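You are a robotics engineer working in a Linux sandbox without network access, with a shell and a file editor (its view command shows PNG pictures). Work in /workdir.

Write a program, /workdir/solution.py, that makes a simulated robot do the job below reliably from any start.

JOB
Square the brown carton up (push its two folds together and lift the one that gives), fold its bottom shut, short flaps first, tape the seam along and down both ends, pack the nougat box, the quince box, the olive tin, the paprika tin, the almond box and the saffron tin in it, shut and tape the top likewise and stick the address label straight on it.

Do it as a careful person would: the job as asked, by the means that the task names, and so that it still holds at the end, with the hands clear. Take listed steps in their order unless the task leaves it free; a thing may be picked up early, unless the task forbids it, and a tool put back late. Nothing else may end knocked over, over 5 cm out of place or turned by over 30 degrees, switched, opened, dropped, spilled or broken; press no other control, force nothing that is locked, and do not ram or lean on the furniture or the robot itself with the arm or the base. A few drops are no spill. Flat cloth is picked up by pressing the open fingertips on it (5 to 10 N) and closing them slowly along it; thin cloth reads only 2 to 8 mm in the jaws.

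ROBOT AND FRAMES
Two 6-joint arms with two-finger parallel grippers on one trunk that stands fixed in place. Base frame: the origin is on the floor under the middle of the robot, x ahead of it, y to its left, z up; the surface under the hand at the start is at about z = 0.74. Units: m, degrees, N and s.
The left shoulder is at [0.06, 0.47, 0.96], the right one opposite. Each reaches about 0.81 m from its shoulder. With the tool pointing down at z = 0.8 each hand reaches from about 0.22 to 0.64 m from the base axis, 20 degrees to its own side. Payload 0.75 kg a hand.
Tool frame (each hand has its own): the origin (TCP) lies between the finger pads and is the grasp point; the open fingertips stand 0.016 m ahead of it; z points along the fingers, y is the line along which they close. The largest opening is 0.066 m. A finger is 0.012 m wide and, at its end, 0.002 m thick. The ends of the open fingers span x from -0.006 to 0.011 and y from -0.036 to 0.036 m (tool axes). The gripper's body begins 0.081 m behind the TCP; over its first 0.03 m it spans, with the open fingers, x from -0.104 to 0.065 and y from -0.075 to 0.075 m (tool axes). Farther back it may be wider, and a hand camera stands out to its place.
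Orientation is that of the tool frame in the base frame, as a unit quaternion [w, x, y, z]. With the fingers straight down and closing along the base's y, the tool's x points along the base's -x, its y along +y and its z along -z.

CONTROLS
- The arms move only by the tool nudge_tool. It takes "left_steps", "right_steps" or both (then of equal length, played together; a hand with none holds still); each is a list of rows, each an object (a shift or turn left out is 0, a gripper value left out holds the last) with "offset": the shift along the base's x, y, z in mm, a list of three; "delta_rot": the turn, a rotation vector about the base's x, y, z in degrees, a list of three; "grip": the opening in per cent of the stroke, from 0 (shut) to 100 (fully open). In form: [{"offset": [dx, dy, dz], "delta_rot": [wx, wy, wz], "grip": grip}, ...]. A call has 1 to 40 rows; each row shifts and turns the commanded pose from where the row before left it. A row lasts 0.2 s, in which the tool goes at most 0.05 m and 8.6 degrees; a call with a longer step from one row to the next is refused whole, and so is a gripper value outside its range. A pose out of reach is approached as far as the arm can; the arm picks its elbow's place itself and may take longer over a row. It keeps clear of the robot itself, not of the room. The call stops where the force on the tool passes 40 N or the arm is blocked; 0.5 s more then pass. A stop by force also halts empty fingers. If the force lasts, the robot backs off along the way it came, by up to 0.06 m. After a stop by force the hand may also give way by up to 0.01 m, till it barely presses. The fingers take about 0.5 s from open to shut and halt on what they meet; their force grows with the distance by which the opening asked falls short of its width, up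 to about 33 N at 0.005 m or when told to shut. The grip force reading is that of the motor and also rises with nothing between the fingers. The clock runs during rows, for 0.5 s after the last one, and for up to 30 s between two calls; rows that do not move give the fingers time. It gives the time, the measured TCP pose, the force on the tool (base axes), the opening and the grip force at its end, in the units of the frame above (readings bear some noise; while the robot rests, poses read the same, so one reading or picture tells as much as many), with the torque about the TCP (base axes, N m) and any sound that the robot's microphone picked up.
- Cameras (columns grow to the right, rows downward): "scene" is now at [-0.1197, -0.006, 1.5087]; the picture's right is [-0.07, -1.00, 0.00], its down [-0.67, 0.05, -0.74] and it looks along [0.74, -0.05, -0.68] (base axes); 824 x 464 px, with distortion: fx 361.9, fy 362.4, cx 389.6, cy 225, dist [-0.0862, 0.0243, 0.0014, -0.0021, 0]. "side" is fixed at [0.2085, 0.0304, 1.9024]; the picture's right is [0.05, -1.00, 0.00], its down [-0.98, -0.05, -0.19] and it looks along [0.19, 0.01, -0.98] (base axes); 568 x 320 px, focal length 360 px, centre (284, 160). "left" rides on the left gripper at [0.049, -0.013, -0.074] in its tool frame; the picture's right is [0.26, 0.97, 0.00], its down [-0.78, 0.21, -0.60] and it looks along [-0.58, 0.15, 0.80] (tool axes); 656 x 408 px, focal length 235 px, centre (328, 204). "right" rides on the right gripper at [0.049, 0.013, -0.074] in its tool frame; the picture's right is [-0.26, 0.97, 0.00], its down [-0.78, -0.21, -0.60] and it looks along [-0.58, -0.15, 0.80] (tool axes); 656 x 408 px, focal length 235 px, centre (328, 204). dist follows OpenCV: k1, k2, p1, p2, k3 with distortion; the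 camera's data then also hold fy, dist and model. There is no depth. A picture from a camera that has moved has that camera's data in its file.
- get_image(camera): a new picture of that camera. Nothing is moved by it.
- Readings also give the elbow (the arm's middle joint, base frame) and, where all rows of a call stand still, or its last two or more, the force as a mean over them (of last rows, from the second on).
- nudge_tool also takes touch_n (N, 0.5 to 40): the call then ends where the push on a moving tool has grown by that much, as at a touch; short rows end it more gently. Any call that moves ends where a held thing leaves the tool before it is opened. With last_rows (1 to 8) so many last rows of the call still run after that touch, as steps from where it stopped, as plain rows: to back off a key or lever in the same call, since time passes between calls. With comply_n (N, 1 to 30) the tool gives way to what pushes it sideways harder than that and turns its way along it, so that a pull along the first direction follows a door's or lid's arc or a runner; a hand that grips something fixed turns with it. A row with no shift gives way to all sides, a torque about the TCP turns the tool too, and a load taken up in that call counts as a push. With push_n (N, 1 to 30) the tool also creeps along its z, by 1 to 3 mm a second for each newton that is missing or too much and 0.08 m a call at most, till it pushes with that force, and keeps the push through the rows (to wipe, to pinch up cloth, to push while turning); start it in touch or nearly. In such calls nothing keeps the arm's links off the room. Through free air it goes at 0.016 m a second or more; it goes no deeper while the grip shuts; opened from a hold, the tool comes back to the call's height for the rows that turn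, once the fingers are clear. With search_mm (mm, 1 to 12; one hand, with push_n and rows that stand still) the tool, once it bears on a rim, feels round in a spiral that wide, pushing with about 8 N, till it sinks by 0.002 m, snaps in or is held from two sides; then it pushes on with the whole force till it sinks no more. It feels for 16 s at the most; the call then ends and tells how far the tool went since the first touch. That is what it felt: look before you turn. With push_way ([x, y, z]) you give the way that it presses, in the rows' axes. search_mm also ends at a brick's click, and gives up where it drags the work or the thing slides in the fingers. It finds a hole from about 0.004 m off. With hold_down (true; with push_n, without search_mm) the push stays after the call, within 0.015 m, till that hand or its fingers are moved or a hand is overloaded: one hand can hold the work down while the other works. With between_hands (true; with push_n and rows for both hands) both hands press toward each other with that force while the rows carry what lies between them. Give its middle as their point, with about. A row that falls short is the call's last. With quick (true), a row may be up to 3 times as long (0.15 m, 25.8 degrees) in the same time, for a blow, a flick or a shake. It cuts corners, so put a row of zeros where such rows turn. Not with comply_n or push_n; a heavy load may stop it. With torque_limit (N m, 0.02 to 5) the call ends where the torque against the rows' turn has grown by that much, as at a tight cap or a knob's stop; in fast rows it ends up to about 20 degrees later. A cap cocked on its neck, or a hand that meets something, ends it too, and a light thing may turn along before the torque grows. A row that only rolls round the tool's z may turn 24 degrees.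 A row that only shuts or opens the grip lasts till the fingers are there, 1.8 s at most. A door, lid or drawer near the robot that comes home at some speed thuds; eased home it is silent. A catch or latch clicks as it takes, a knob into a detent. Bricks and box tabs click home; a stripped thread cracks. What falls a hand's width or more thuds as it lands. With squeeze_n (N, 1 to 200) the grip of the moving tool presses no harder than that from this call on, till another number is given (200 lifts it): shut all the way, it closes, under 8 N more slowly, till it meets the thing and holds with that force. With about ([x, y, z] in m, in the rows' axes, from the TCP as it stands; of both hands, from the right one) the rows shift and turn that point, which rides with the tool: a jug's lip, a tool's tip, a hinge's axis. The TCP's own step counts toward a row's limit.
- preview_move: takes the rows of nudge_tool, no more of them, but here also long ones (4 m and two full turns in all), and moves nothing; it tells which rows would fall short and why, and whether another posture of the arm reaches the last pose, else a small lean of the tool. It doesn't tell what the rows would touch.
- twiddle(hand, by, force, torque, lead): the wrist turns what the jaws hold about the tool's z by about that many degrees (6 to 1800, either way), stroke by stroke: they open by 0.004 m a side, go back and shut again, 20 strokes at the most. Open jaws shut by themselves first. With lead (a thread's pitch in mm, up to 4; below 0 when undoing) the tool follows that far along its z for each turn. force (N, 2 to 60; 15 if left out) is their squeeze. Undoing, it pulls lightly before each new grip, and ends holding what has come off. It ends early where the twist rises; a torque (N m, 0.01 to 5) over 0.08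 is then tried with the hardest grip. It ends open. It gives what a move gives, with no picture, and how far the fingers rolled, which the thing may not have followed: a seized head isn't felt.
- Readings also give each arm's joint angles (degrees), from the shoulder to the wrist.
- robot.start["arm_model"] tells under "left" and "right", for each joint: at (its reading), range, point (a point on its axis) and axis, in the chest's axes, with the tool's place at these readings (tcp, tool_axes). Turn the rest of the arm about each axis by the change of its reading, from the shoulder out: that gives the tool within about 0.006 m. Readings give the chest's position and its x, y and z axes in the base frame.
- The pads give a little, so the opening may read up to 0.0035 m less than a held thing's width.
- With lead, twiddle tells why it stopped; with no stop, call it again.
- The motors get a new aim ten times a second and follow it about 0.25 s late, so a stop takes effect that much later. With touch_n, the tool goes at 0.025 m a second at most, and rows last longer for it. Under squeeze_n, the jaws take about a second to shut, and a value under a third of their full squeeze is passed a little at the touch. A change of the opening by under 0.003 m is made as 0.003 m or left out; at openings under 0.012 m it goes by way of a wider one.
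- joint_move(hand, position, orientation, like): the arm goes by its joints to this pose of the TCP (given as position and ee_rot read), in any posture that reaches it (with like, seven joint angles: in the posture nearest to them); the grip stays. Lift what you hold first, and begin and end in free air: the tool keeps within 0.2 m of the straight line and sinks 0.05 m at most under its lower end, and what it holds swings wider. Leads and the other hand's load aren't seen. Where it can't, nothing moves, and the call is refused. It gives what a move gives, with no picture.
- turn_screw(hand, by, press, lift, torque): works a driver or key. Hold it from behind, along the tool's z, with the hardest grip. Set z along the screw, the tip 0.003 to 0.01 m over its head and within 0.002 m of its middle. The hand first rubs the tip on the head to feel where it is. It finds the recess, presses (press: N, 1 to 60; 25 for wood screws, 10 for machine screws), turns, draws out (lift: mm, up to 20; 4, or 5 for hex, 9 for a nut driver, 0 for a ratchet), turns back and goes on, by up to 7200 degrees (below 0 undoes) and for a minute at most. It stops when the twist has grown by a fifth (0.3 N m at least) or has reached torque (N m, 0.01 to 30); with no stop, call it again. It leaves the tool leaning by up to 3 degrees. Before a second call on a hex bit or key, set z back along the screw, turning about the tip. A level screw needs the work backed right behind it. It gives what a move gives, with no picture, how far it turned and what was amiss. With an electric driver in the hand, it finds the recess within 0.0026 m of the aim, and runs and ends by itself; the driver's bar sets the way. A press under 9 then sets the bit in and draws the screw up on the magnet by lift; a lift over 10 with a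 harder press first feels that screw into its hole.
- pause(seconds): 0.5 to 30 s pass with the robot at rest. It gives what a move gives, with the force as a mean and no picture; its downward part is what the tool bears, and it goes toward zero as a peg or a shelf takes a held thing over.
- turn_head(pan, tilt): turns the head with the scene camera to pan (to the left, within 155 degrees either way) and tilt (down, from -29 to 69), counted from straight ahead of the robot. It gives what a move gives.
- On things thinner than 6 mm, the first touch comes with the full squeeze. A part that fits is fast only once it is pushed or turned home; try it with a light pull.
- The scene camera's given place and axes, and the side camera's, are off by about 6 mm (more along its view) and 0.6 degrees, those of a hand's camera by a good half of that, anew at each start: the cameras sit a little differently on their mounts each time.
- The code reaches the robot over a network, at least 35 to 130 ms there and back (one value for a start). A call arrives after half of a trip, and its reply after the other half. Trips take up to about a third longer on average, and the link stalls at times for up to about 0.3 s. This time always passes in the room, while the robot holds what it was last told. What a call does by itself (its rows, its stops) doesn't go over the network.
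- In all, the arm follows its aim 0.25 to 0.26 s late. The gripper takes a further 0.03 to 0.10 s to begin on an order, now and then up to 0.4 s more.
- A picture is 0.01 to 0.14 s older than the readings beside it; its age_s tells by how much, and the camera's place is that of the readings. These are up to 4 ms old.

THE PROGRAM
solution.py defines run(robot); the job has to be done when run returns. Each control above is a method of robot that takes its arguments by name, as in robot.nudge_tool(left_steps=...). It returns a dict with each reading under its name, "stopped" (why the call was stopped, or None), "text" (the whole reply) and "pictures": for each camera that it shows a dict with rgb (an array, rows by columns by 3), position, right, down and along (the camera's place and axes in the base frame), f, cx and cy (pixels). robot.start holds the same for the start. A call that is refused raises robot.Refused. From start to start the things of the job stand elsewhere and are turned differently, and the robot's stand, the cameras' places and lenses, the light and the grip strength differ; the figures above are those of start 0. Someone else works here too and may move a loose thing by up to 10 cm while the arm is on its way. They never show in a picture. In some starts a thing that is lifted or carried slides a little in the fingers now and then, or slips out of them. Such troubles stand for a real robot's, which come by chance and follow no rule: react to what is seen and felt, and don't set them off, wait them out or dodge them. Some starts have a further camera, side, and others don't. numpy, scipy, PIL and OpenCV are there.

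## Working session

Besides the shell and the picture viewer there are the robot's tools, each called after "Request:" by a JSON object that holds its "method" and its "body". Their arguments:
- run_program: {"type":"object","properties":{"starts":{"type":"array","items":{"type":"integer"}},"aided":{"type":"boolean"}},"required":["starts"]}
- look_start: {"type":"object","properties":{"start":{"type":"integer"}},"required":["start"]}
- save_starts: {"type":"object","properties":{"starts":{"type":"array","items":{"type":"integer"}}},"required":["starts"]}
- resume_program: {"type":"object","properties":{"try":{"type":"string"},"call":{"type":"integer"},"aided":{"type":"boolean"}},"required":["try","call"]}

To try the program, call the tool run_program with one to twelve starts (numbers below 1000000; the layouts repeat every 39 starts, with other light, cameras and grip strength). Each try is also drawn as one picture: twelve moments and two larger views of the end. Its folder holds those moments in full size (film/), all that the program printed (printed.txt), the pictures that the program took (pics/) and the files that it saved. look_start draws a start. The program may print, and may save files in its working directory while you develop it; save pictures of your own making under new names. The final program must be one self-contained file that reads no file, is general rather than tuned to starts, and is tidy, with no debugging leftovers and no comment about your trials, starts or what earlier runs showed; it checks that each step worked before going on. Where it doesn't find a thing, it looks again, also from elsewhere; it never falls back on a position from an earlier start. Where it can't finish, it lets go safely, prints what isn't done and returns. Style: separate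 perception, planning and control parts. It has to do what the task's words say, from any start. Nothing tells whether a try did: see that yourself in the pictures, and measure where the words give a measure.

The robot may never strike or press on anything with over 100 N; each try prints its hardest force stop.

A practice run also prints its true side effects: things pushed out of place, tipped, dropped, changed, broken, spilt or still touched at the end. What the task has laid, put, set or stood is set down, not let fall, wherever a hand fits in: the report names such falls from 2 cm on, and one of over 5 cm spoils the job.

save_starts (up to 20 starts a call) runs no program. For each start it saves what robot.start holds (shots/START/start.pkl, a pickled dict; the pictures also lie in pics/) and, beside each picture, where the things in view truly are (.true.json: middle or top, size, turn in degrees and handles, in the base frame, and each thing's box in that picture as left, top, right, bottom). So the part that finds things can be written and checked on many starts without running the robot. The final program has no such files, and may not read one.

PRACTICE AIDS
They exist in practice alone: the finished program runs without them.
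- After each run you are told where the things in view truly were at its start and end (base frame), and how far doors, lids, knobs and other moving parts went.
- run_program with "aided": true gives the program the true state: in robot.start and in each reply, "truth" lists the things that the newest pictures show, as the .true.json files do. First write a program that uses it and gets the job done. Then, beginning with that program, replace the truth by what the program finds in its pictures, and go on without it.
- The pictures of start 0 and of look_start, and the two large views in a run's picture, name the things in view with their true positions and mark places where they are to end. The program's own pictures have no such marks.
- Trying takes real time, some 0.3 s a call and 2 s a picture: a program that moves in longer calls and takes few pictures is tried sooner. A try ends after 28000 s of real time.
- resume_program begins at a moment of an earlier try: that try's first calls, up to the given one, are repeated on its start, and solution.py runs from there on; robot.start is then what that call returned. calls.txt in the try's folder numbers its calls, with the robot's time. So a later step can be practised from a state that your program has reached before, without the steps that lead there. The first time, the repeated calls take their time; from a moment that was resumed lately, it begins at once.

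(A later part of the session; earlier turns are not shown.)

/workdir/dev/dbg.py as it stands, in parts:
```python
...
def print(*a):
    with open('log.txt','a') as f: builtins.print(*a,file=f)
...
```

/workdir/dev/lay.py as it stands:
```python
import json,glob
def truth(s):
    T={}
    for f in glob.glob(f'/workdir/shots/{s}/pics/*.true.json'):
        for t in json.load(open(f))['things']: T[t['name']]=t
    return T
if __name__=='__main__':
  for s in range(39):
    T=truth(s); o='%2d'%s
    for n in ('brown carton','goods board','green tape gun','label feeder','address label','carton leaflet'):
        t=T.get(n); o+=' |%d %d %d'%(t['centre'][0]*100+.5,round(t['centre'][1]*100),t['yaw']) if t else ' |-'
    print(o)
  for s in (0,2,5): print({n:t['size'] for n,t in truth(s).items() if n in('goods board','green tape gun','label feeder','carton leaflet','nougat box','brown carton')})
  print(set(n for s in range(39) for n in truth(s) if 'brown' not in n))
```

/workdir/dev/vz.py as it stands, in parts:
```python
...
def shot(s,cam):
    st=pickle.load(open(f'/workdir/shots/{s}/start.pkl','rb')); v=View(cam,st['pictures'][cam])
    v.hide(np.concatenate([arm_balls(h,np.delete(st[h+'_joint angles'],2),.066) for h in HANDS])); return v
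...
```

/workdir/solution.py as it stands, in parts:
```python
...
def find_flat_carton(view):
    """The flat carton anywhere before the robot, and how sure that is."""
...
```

```bash
cd /workdir && sed -n 1,58p dev/dbg.py; python3 - <<'E'
import sys; sys.path.insert(0,'dev')
from lay import truth
for n,t in truth(17).items():
    if 'brown' in n or 'label' in n: print({k:v for k,v in t.items() if k not in('box','foot_top_z')})
E
```

```text
import builtins, pickle, time
np.set_printoptions(precision=1, suppress=True, linewidth=200)
def print(*a):
    with open('log.txt','a') as f: builtins.print(*a,file=f)
ZERO17={'left':vec(0.5,-0.12,0.23,-0.62,-0.96,1.46),'right':vec(-1.44,-0.19,-0.09,2.77,0.99,-0.55)}
def mm(v): return (np.asarray(v)*1000).round().astype(int).tolist()
class Dev(Body):
    def __init__(s,robot,zero=ZERO17):
        if "left_position" not in robot.start: robot.start=robot.pause(seconds=.5)
        super().__init__(robot); s.T={}; s.up(robot.start)
        for h in HANDS: s.arms[h].zero=zero[h].copy()
        s.saved={}; s.mem={}
        import glob
        if robot.start["time_s"]>0:
            for f in sorted(glob.glob('/workdir/runs/*/state.pkl'))[::-1]:
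                hit=[v for t,v in pickle.load(open(f,'rb')).items() if all(np.abs(v[0][h]['q']-s.arms[h].q).max()<1 for h in HANDS) and -2<robot.start["time_s"]-t<40]
                if hit:
                    for h in HANDS: s.arms[h].__dict__.update(hit[-1][0][h])
                    s.mem=hit[-1][1]; break
            else: print('no saved state')
    def keep(s,ret=None):
        import copy
        s.saved[s.reply['time_s']]=copy.deepcopy(({h:a.__dict__ for h,a in s.arms.items()},s.mem)); pickle.dump(s.saved,open('state.pkl','wb')); return ret
    def play(s,*a,**k): return s.keep(super().play(*a,**k))
    def settle(s,*a,**k): return s.keep(super().settle(*a,**k))
    def grip(s,*a,**k): return s.keep(super().grip(*a,**k))
    def up(s,r):
        for t in r.get('truth') or []: s.T[t['name']]=t
        return r
    def pic(s,*cams): return [s.up(s.robot.get_image(camera=c))['pictures'][c] for c in cams]
    def go(s,left=None,right=None,say=False,**kw):
        P={h:p for h,p in (('left',left),('right',right)) if p is not None}; ok=s.move(P,**kw)
        if say or not ok: s.say(*P)
        return ok
    def say(s,*hs):
        print('t%d'%s.reply['time_s'],*[f"{h[0]}:{mm(s.arms[h].pose.p)} sh{mm(s.arms[h].shortfall)} F{s.arms[h].force.round().astype(int).tolist()} w{s.arms[h].opening*1000:.1f}" for h in hs],(s.reply['stopped'] or '')[:90],*[k[:25] for k in s.reply if 'reach' in k],s.reply.get('sound') or '')
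    def state(s,*cams):
        s.T={}; s.pic(*(cams or ('side',))); c=s.T.get('brown carton')
        print('   C',c and (mm(c['centre']),c['yaw'],c['tilt']),' '.join(sorted(''.join(w[0] for w in n[13:].split())+':%d'%t['now'] for n,t in s.T.items() if 'now' in t and (t['now'] or 'wall' in n))))
def cf(b):
    c=b.T['brown carton']; C=np.array(c['centre']); C[2]=0.74; u=heading(c['yaw']); return C,u,cross(Z,u)
KP=[]
def kplog(b,*hs):
    for h in hs:
        a=b.arms[h]; KP.append((h,a.q.copy(),a.aim.copy(),a.wanted.copy(),a.force.copy(),a.torque.copy()))
    pickle.dump(KP,open('kp.pkl','wb'))
CAMR={h:np.array([[.26*s,.97,0],[-.78,.21*s,-.6],[-.58,.15*s,.8]]).T for h,s in (('left',1),('right',-1))}
def look_at(b,h,target,eye):
    """tool pose with the camera at eye, target in the upper middle of the picture; best roll for the joints"""
    best=None; d=unit(target-eye); s=1 if h=='left' else -1; q0=b.arms[h].q
    a=unit(CAMR[h]@vec(0,-0.35,1))
    for roll in range(0,360,15):
        R=frame(d,x=heading(roll)+Z*0.01)@frame(a,x=X).T; P=Pose(eye-R@vec(.049,-.013*s,-.074),R); q=inverse(h,P)
        if joint_margin(q)>3 and q[4]>15 and (P@vec(0,0,.016))[2]>0.80 and (P@vec(-.104,0,-.09))[2]>0.84:
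            c=abs(q[3])+0.5*abs(q[5])
            if best is None or c<best[0]: best=(c,P)
{'name': 'brown carton', 'centre': [0.406, 0.068, 0.742], 'size': [0.21, 0.096, 0.004], 'yaw': -90.0, 'tilt': 0}
{'name': 'brown carton inside', 'top': [0.363, 0.068, 0.813], 'size': [0.198, 0.128], 'yaw': -90.0}
{'name': 'address label', 'centre': [0.437, -0.415, 0.815], 'size': [0.06, 0.09, 0.0], 'yaw': -90.0, 'tilt': 0}
{'name': 'brown carton back bottom flap', 'centre': [0.322, -0.072, 0.751], 'handles': [[0.294, -0.106, 0.751]], 'moves': 'turns', 'axis': [0.0, -1.0, 0.0], 'pivot': [0.357, -0.072, 0.751], 'now': 0.0, 'shut_open': [90.0, 0.0]}
{'name': 'brown carton front bottom flap', 'centre': [0.322, 0.068, 0.742], 'handles': [[0.294, 0.102, 0.742]], 'moves': 'turns', 'axis': [0.0, 1.0, 0.0], 'pivot': [0.357, 0.068, 0.742], 'now': 0.0, 'shut_open': [90.0, 0.0]}
{'name': 'brown carton left bottom flap', 'centre': [0.326, 0.103, 0.748], 'handles': [[0.298, 0.081, 0.749]], 'moves': 'turns', 'axis': [0.0, -1.0, 0.03], 'pivot': [0.361, 0.103, 0.748], 'now': 0.0, 'shut_open': [90.0, 0.0]}
{'name': 'brown carton back wall', 'centre': [0.405, -0.072, 0.751], 'moves': 'turns', 'axis': [-1.0, 0.0, 0.0], 'pivot': [0.405, -0.177, 0.749], 'now': 178.0, 'shut_open': [90.0, 0.0]}
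{'name': 'brown carton left wall', 'centre': [0.406, 0.103, 0.748], 'moves': 'turns', 'axis': [-1.0, 0.0, 0.0], 'pivot': [0.406, 0.033, 0.749], 'now': 2.0, 'shut_open': [90.0, 0.0]}
{'name': 'brown carton back top flap', 'centre': [0.489, -0.072, 0.751], 'handles': [[0.517, -0.072, 0.751]], 'moves': 'turns', 'axis': [0.0, 1.0, 0.0], 'pivot': [0.454, -0.072, 0.751], 'now': 0.0, 'shut_open': [90.0, 0.0]}
```

```bash
cd /workdir && sed -n 72,95p dev/dbg.py; cat runs/070_start17/calls.txt | tail -5 | cut -c1-200; ls runs/071_start17 runs/070_start17; python3 - <<'E'
import json,glob
f=sorted(glob.glob('/workdir/runs/070_start17/pics/*.json'))[:2]; print(f)
E
```

```text
    low={h:b.arms[h].goal+Z*0.1 for h in HANDS if b.arms[h].pose.p[2]<0.9}
    if low: b.move(low)
    b.go(Pose([.33,.35,1.0],DOWN),Pose([.33,-.3,1.0],DOWN))
def both(h,P):
    q=inverse(h,P)
    return None if q is None else [c.round().astype(int).tolist() for c in (q,wrap(q*vec(1,1,1,1,-1,1)+vec(0,0,0,180,0,180)))]
def panels(th,fl):
    """centres of the carton's parts in the frame of the front wall (origin under its middle)"""
    e=vec(cosd(th),0,sind(th)); n=vec(-sind(th),0,cosd(th)); A=vec(-.105,0,.0035); B=vec(.105,0,.0035)
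    W={'front':((A+B)/2-Z*.002,Z,.049),'back':((A+B)/2+e*.14+Z*.002,-Z,.049),'left':(A+e*.07+n*.002,-n,.045),'right':(B+e*.07-n*.002,n,.045)}; o={}
    for k,(c,inw,h) in W.items():
        o['brown carton' if k=='front' else f'brown carton {k} wall']=c
        for s,nm in ((-1,'bottom'),(1,'top')):
            nm=f'brown carton {k} {nm} flap'; a=fl.get(nm,0); o[nm]=c+s*Y*h+.035*(s*Y*cosd(a)+inw*sind(a))
    return o
def truth_carton(b,K0=None):
    b.T={}; b.pic('side','scene'); T=b.T; fl={n:t['now'] for n,t in T.items() if 'flap' in n}
    ths=[t['now'] if 'back' not in n else 180-t['now'] for n,t in T.items() if n.endswith('wall')]; P=panels(ths[0] if ths else 90,fl)
    ns=[n for n in P if n in T]; A=np.array([P[n] for n in ns]); Bq=np.array([T[n]['centre'] for n in ns])
    if len(ns)<3: print('!! few',ns); return K0,ths[0] if ths else 90,fl
    R=Rotation.align_vectors(Bq-Bq.mean(0),A-A.mean(0))[0].as_matrix(); K=Pose(Bq.mean(0)-R@A.mean(0),R); th=ths[0] if ths else 90
    print('   K mid',mm(K@(vec(0,0,.0035)+.07*vec(cosd(th),0,sind(th)))),'u',round(atan2d(R[1,0],R[0,0])),'v',R[:,1].round(2).tolist(),'th',th,' '.join(''.join(w[0] for w in n[13:-5].split())+':%d'%a for n,a in sorted(fl.items()) if abs(a)>.9),'err',mm(np.abs(K@A-Bq).max()),len(ns))
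    return K,th,fl
import os, sys; MOCK='mock' in sys.argv[0] or any('mock.py' in a for a in sys.orig_argv)
606 779.0 s nudge_tool
607 780.8 s nudge_tool
608 780.9 s get_image
609 781.0 s get_image
610 781.1 s get_image
runs/070_start17:
calls.txt
film
film.png
log.txt
pics
printed.txt
solution.py
state.pkl

runs/071_start17:
calls.txt
film
film.png
log.txt
pics
printed.txt
solution.py
views.pkl
['/workdir/runs/070_start17/pics/571_side.json', '/workdir/runs/070_start17/pics/572_scene.json']
```

```bash
cd /workdir && python3 - <<'E'
import sys; sys.path.insert(0,'dev')
from lay import truth
print([(s,truth(s)['brown carton']['yaw']) for s in range(39) if 'brown carton' in truth(s) and abs(truth(s)['brown carton']['yaw']+90)>36], truth(20).get('brown carton'), [n for n in truth(20) if 'brown' in n])
from vz import *
v=shot(20,'scene'); c,b=find_flat_carton(v); print(c.numbers,b)
E
grep -ln "squeeze_path(" runs/*/solution.py | tail -30 | tr '\n' ' '; grep -h -B3 -A10 "squeeze_path(B" runs/04[0-9]*/solution.py | grep -v "^def \|^    P=\[diamond\|return \[p\[0" | tail -22 | cut -c1-260
```

```text
[(8, -9.0)] {'name': 'brown carton', 'centre': [0.4, 0.159, 0.742], 'size': [0.21, 0.096, 0.004], 'yaw': -77.0, 'tilt': 0, 'foot_top_z': [0.74, 0.743], 'box': [153, 11, 185, 104]} ['brown carton', 'brown carton inside', 'brown carton back bottom flap', 'brown carton front bottom flap', 'brown carton left bottom flap', 'brown carton back wall', 'brown carton left wall', 'brown carton back top flap', 'brown carton front top flap']
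[  0.4   0.1 103.8   2. ] 0.8130081300813008
runs/041_start17/solution.py runs/042_start17/solution.py runs/043_start17/solution.py runs/044_start17/solution.py runs/045_start17/solution.py runs/046_start17/solution.py runs/047_start17/solution.py runs/048_start17/solution.py runs/049_start17/solution.py runs/050_start17/solution.py runs/051_start17/solution.py runs/052_start17/solution.py runs/053_start17/solution.py runs/054_start17/solution.py runs/055_start17/solution.py runs/056_start17/solution.py runs/057_start17/solution.py runs/058_start17/solution.py runs/059_start17/solution.py runs/060_start17/solution.py runs/061_start17/solution.py runs/062_start17/solution.py runs/063_start17/solution.py runs/064_start17/solution.py runs/065_start17/solution.py runs/066_start17/solution.py runs/067_start17/solution.py runs/068_start17/solution.py runs/069_start17/solution.py runs/070_start17/solution.py     d0=norm(b.left.pose.p-b.right.pose.p); print('corners',mm((b.left.pose@vec(-.006,0,TIP)-C)@np.c_[u,v,Z]),mm((b.right.pose@vec(-.006,0,TIP)-C)@np.c_[u,v,Z]))
    for i in range(3,9):
--
    return (corner_at(A-u*.003+Z*.002+d*lead+inset*.3*e,frame(-Z*cosd(tl)+u*sind(tl),y=v)),corner_at(D+u*.003-d*lead-inset*e,frame(-Z*cosd(tr)-u*sind(tr),y=-v)))
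    s=np.clip((th-45)/75,0,2); return s*24,17+min(70,45*np.clip((th-30)/80,0,2)),20+25*np.clip((th-30)/60,0,1)
    v=cross(Z,u)
    RL=frame(-Z*cosd(17)+u*sind(17),y=v); RR=frame(-Z*cosd(20)-u*sind(20),y=-v)
    L=at_tips(C-u*0.118+Z*0.0035,RL); R=at_tips(C+u*0.260+Z*0.0075,RR)
    b.go(L+Z*0.08,R+Z*0.08,grip={'right':0.066,'left':.066}); b.go([L+Z*0.02,L+Z*0.003],[R+Z*0.02,R+Z*0.003]); b.go(L,R); b.settle('right','left')
    b.go([L+u*0.010,L+u*0.022],[R-u*0.010,R-u*0.026+Z*.003],step=0.005,free=False,say=True)
    d0=norm(b.left.pose.p-b.right.pose.p); print('corners',mm((b.left.pose@vec(-.006,0,TIP)-C)@np.c_[u,v,Z]),mm((b.right.pose@vec(-.006,0,TIP)-C)@np.c_[u,v,Z]))
    for i in range(3,9):
--
    return (corner_at(A-u*.003+Z*.002+d*lead+inset*.3*e,frame(-Z*cosd(tl)+u*sind(tl),y=v)),corner_at(D+u*.003-d*lead-inset*e,frame(-Z*cosd(tr)-u*sind(tr),y=-v)))
    s=np.clip((th-45)/75,0,2); return s*24,17+min(70,45*np.clip((th-30)/80,0,2)),20+25*np.clip((th-30)/60,0,1)
    v=cross(Z,u)
    RL=frame(-Z*cosd(17)+u*sind(17),y=v); RR=frame(-Z*cosd(20)-u*sind(20),y=-v)
    L=at_tips(C-u*0.118+Z*0.0035,RL); R=at_tips(C+u*0.260+Z*0.0075,RR)
    b.go(L+Z*0.08,R+Z*0.08,grip={'right':0.066,'left':.066}); b.go([L+Z*0.02,L+Z*0.003],[R+Z*0.02,R+Z*0.003]); b.go(L,R); b.settle('right','left')
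    b.go([L+u*0.010,L+u*0.022],[R-u*0.010,R-u*0.026+Z*.003],step=0.005,free=False,say=True)
    d0=norm(b.left.pose.p-b.right.pose.p); print('corners',mm((b.left.pose@vec(-.006,0,TIP)-C)@np.c_[u,v,Z]),mm((b.right.pose@vec(-.006,0,TIP)-C)@np.c_[u,v,Z]))
    for i in range(3,9):
```

```bash
cd /workdir && for r in 041 042 043; do sed -n '/^def run/,$p' runs/${r}_start17/solution.py | cut -c1-330 | head -14; echo; done; cut -c1-150 runs/041_start17/log.txt | head -24
```

```text
def run(robot):
    b=Dev(robot); out=[]
    for R,p in ((DOWN,vec(.30,.2,.74)),(frame(vec(0,-.6,-.8),x=-Y),vec(.33,.16,.74)),(frame(vec(.6,0,-.8),x=Z),vec(.45,.2,.74))):
        P=at_tips(p,R); jgo(b,'left',P+Z*.1,grip={'left':.03}); b.go(left=P+Z*.005); b.go(left=P-Z*.012,step=.006,free=False,say=True)
        for d,w in ((X*.012,0*X),(-X*.012,0*X),(Y*.015,0*X),(-Y*.015,0*X),(-Z*.01,0*X),(Z*.005,0*X),(0*X,Z*6),(0*X,-Z*6),(0*X,X*3),(0*X,-X*3),(0*X,Y*3),(0*X,-Y*3)):
            ok=b.go(left=Pose(P.p-Z*.012+d,from_rotvec(w)@P.R),step=.01,free=False,rest=1)
            if not ok: break
            kplog(b,'left')
        b.go(left=P+Z*.1)

def run(robot):
    b=Dev(robot); out=[]
    for R,p in ((DOWN,vec(.30,.2,.74)),(frame(vec(0,-.6,-.8),x=-Y),vec(.33,.16,.744))):
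        P=at_tips(p,R); jgo(b,'left',P+Z*.1,grip={'left':.03}); b.go(left=P+Z*.008); b.settle('left'); kplog(b,'left'); b.go(left=P-Z*.005,step=.003,free=False,say=True); kplog(b,'left')
        for d,w in ((X*.008,0*X),(-X*.008,0*X),(Y*.008,0*X),(-Y*.008,0*X),(-Z*.002,0*X),(Z*.002,0*X),(0*X,Z*5),(0*X,-Z*5),(0*X,X*2),(0*X,-X*2),(0*X,Y*2),(0*X,-Y*2)):
            ok=b.go(left=Pose(P.p-Z*.005+d,from_rotvec(w)@P.R),step=.005,turn=2,free=False,rest=1)
            if not ok: break
            kplog(b,'left')
        b.go(left=P+Z*.1)

def run(robot):
    b=Dev(robot); K,th,fl=truth_carton(b); m,u,w=box(K,th)
    def paths(A,k=1): 
        r=np.interp(A,(0,90,135),(.052,.052,.052)); t=np.interp(A,(0,100),(40,13)); tq=np.interp(A,(0,40,135),(0,.2,.3))*k
        L,R=[flap_push(m+Z*.045+s*u*.107,-s*u,A,r,t,tq) for s in (-1,1)]
        return dict(left=L[0],right=R[0],push={'left':L[1],'right':R[1]})
    p=paths([0]); L,R=p['left'],p['right']
    b.travel({h:inverse(h,P) for h,P in (('left',L[0]-u*.05+Z*.04),('right',R[0]+u*.05+Z*.04))},grip={h:.03 for h in HANDS}); b.go(L[0]-u*.01,R[0]+u*.01); b.settle(*HANDS)
    for A in ((0,15,30),(45,60,75,90),(105,120),(135,)):
        b.go(**paths(A),step=.01,free=False,say=True); truth_carton(b)
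    b.insist(*HANDS); b.say(*HANDS); truth_carton(b); b.pic('left')
    b.go(**paths((120,100,80,60),0),step=.01,free=False,say=True); truth_carton(b)
    b.go(b.left.goal-u*.03+Z*.07,b.right.goal+u*.03+Z*.07); truth_carton(b); robot.pause(seconds=10); truth_carton(b)

t109 l:[297, 198, 757] sh[3, 2, -13] F[-11, 10, 35] w31.2  
t110 l:[297, 197, 756] sh[0, 0, 0] F[0, -1, 6] w29.9 stopped in row 2 (left hand): the force on the tool passed its limit at 44 N (the readings 
t118 l:[332, 171, 755] sh[0, 0, 0] F[-2, 3, 5] w30.4 stopped in row 3 (left hand): the force on the tool passed its limit at 51 N (the readings 
t119 l:[337, 170, 755] sh[0, 0, 0] F[0, 0, 0] w31.7 stopped in row 3 (left hand): the force on the tool passed its limit at 48 N (the readings 
t134 l:[440, 199, 755] sh[0, 0, 0] F[-4, 2, 4] w30.4 stopped in row 3 (left hand): the force on the tool passed its limit at 44 N (the readings 
t135 l:[441, 193, 755] sh[0, 0, 0] F[-1, -2, 2] w31.2 stopped in row 3 (left hand): the force on the tool passed its limit at 50 N (the readings 
```

```bash
cd /workdir && grep -l "^    .*squeeze_path(\|^    .*stand_path(" runs/*/solution.py | tr '\n' ' '; for r in $(ls runs | head -45); do if sed -n '/^def run/,$p' runs/$r/solution.py | grep -q "squeeze_path\|stand_path"; then last="$last $r"; fi; done; echo $last; for r in $(echo $last | tr ' ' '\n' | tail -3); do echo "== $r"; sed -n '/^def run/,$p' runs/$r/solution.py | cut -c1-300 | head -14; cut -c1-140 runs/$r/log.txt | head -14; done
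```

```text
runs/036_start17/solution.py runs/037_start17/solution.py runs/038_start17/solution.py runs/039_start17/solution.py runs/040_start17/solution.py 036_start17 037_start17 038_start17 039_start17 040_start17
== 038_start17
def run(robot):
    b=Dev(robot); b.state(); C,u,v=cf(b); pop_open(b,C,u); B=C+u*.105+Z*.0035
    def to(ths,ld): b.go(*squeeze_path(B,u,ths,[ld]*len(ths)),step=.012,turn=4,free=False,say=True); truth_carton(b)
    b.go(*squeeze_path(B,u,(35,45),(.014,.010)),step=.008,turn=3,free=False)
    to(range(55,130,10),.006); b.take(robot.pause(seconds=25))
    to(range(115,60,-10),.003); to((55,),0.)
    to(range(65,150,10),.006); to((155,),.006); to((163,),.006); to(range(155,90,-10),.003);to((85,75),.002); to((65,55),0.)
    b.go(b.left.goal+Z*.05-u*.04,b.right.goal+u*.04+Z*.04); truth_carton(b)
no saved state
   C ([392, 134, 742], -94.0, 0) bw:178 lw:2 rw:2
t25 l:[402, 246, 758] sh[-3, -11, 1] F[-7, 11, 12] w66.0 r:[381, -116, 763] sh[-5, 11, 2] F[-3, -12, 3] w65.8  
corners [-102, 2, 4] [239, 6, 10]
t30 l:[404, 245, 758] sh[-6, -21, 0] F[-11, 18, 17] w66.0 r:[388, -106, 813] sh[-12, 16, 3] F[-2, -11, 0] w66.0  
t35 l:[399, 161, 836] sh[-6, -7, 1] F[-1, 5, 2] w66.0 r:[386, -39, 895] sh[-6, -1, -8] F[-1, -3, 5] w65.8  
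   K mid [389, 59, 858] u -95 v [1.0, -0.08, -0.0] th 124.2  err 1 9
t64 l:[400, 222, 780] sh[-2, 2, -1] F[-1, 0, -1] w66.0 r:[378, -86, 873] sh[-2, -1, -1] F[-3, -3, 1] w66.0  
   K mid [383, 37, 813] u -94 v [1.0, -0.07, -0.0] th 86.2  err 0 9
t65 l:[400, 233, 767] sh[-1, 1, 1] F[-3, 0, 0] w66.0 r:[378, -94, 866] sh[-2, -1, -1] F[-2, -3, 0] w66.0  
   K mid [383, 31, 813] u -94 v [1.0, -0.07, -0.0] th 81.4  err 1 9
t70 l:[404, 151, 841] sh[-12, -21, 13] F[-1, 18, -4] w65.8 r:[397, -31, 886] sh[-16, 12, -8] F[-6, -20, 13] w66.0  
   K mid [394, 43, 834] u -94 v [1.0, -0.06, -0.0] th 135.0  err 1 8
t71 l:[417, 155, 842] sh[-26, -37, 19] F[-1, 28, -8] w65.5 r:[411, -30, 888] sh[-29, 22, -16] F[-7, -30, 22] w66.0  
== 039_start17
def run(robot):
    b=Dev(robot); K,th,fl=truth_carton(b)
    P=stand_path(K,th,vec(.40,-.02,0),-165,25,1,12); G=P[0]-Z*.009; back=-G.R[:,2]
    b.go(left=b.left.goal+Z*.15,right=b.right.goal+Z*.1); jgo(b,'left',Pose([.33,.35,1.0],DOWN))
    jgo(b,'right',G+back*.04+Z*.13,grip={'right':.04}); b.go(right=G+back*.045+Z*.01,say=True); b.go(right=G,step=.015,say=True)
    b.go(right=P[0],step=.005,grip={'right':0},free=False,rest=2,say=True); truth_carton(b)
    b.go(right=P[1:5],free=False,say=True); truth_carton(b)
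    b.go(right=P[5:9],free=False,say=True); truth_carton(b)
    b.go(right=P[9:],free=False,say=True); truth_carton(b)
    b.grip('right',.03); b.go(right=b.right.goal-b.right.goal.R[:,2]*.06); truth_carton(b); b.pic('right')
   K mid [390, -3, 814] u -94 v [1.0, -0.06, -0.0] th 90.8  err 1 9
t93 r:[248, -34, 907] sh[-1, 0, -1] F[0, 0, 2] w40.0  
t94 r:[289, -17, 888] sh[-1, -1, -1] F[-1, -3, 2] w40.0  
t96 r:[291, -18, 899] sh[-2, 0, -2] F[1, 4, -2] w2.6  
   K mid [389, -4, 815] u -94 v [1.0, -0.07, -0.02] th 89.3 bb:-8 fb:1 err 1 9
t98 r:[339, -18, 979] sh[0, -1, 1] F[0, 0, -4] w2.3  
   K mid [391, -6, 865] u -102 v [0.85, -0.18, -0.5] th 88.5 fb:1 err 1 9
t100 r:[395, -39, 1006] sh[-1, 0, 1] F[-2, -3, -2] w2.3  
   K mid [397, -12, 882] u -125 v [0.4, -0.3, -0.87] th 88.4 fb:1 err 1 8
t103 r:[398, -94, 961] sh[1, -1, -1] F[2, 4, 0] w2.3  
   K mid [399, -18, 862] u -164 v [-0.02, 0.01, -1.0] th 88.9 fb:1 err 1 8
   K mid [398, -17, 859] u -164 v [-0.0, 0.0, -1.0] th 88.5 fb:1 err 0 8
== 040_start17
def run(robot):
    b=Dev(robot); K,th,fl=truth_carton(b)
    P=stand_path(K,th,vec(.39,0.0,0),-90,25,1,12); G=P[0]-Z*.009; back=-G.R[:,2]
    b.go(left=b.left.goal+Z*.15,right=b.right.goal+Z*.1); jgo(b,'left',Pose([.33,.35,1.0],DOWN))
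    jgo(b,'right',G+back*.04+Z*.13,grip={'right':.04}); b.go(right=[G+back*.045+Z*.01,G],step=.015)
    b.go(right=P[0],step=.005,grip={'right':0},free=False,rest=2); b.go(right=P[1:],free=False,say=True)
    b.grip('right',.03); b.go(right=b.right.goal-b.right.goal.R[:,2]*.06); b.go(right=b.right.goal-Y*.15); K,th,fl=truth_carton(b); m,u,w=box(K,th)
    def paths(A,rr=None): 
        r=np.interp(A,(0,70,120),(.05,.042,.032)); t=np.interp(A,(0,120),(40,12))
        return [flap_path(m+Z*.045+s*u*.107,-s*u,A,r,t) for s in (-1,1)]
    L,R=paths([0]); print(both('left',L[0]),both('right',R[0]))
    b.travel({h:inverse(h,P) for h,P in (('left',L[0]-u*.05+Z*.04),('right',R[0]+u*.05+Z*.04))},grip={h:.04 for h in HANDS}); b.go(L[0]-u*.01,R[0]+u*.01); b.settle(*HANDS)
    for A in ((0,15,30),(45,60,75,90),(100,110),(120,),(110,90,70,50,30)):
        b.go(*paths(A),step=.01,free=False,say=True); truth_carton(b)
   K mid [390, -3, 814] u -94 v [1.0, -0.06, -0.0] th 90.8  err 1 9
t101 r:[465, -21, 961] sh[-3, 0, -1] F[-5, -4, 0] w2.3  
   K mid [393, 2, 859] u -90 v [0.0, -0.0, -1.0] th 88.2 fb:1 err 1 7
[[33, 12, 102, 44, 51, 98], [33, 12, 102, -136, -51, -82]] [[33, 12, 102, 44, 51, 99], [33, 12, 102, -136, -51, -81]]
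t116 l:[400, 109, 960] sh[-7, -8, -1] F[-2, 6, 1] w40.0 r:[400, -105, 960] sh[-7, 7, -1] F[-2, -8, 1] w40.3  
   K mid [392, 2, 859] u -88 v [0.0, 0.0, -1.0] th 88.1 fb:1 lb:20 rb:21 err 1 8
t118 l:[397, 76, 932] sh[-4, 2, -10] F[-2, 3, 4] w39.8 r:[397, -73, 931] sh[-4, -2, -9] F[0, -2, 5] w40.0  
   K mid [388, 2, 859] u -88 v [-0.0, 0.0, -1.0] th 88.1 fb:1 lb:72 rb:75 err 1 8
t119 l:[394, 74, 923] sh[-1, 7, -10] F[-2, -1, 5] w39.8 r:[394, -71, 923] sh[-1, -7, -10] F[0, 1, 4] w40.0  
   K mid [385, 1, 859] u -89 v [0.0, 0.0, -1.0] th 88.1 fb:1 lb:87 rb:88 err 1 8
t120 l:[393, 76, 920] sh[0, 8, -10] F[-2, 0, 4] w39.8 r:[393, -72, 918] sh[0, -8, -9] F[-1, 0, 4] w40.3  
   K mid [385, 2, 859] u -88 v [0.0, 0.0, -1.0] th 88.1 fb:1 lb:93 rb:96 err 1 8
t123 l:[394, 100, 962] sh[-1, 0, -2] F[3, -4, 1] w40.0 r:[394, -98, 958] sh[-2, 0, 1] F[4, 3, 0] w40.3  
   K mid [387, 1, 859] u -88 v [-0.0, 0.0, -1.0] th 87.8 fb:1 lb:46 rb:48 err 1 8
```

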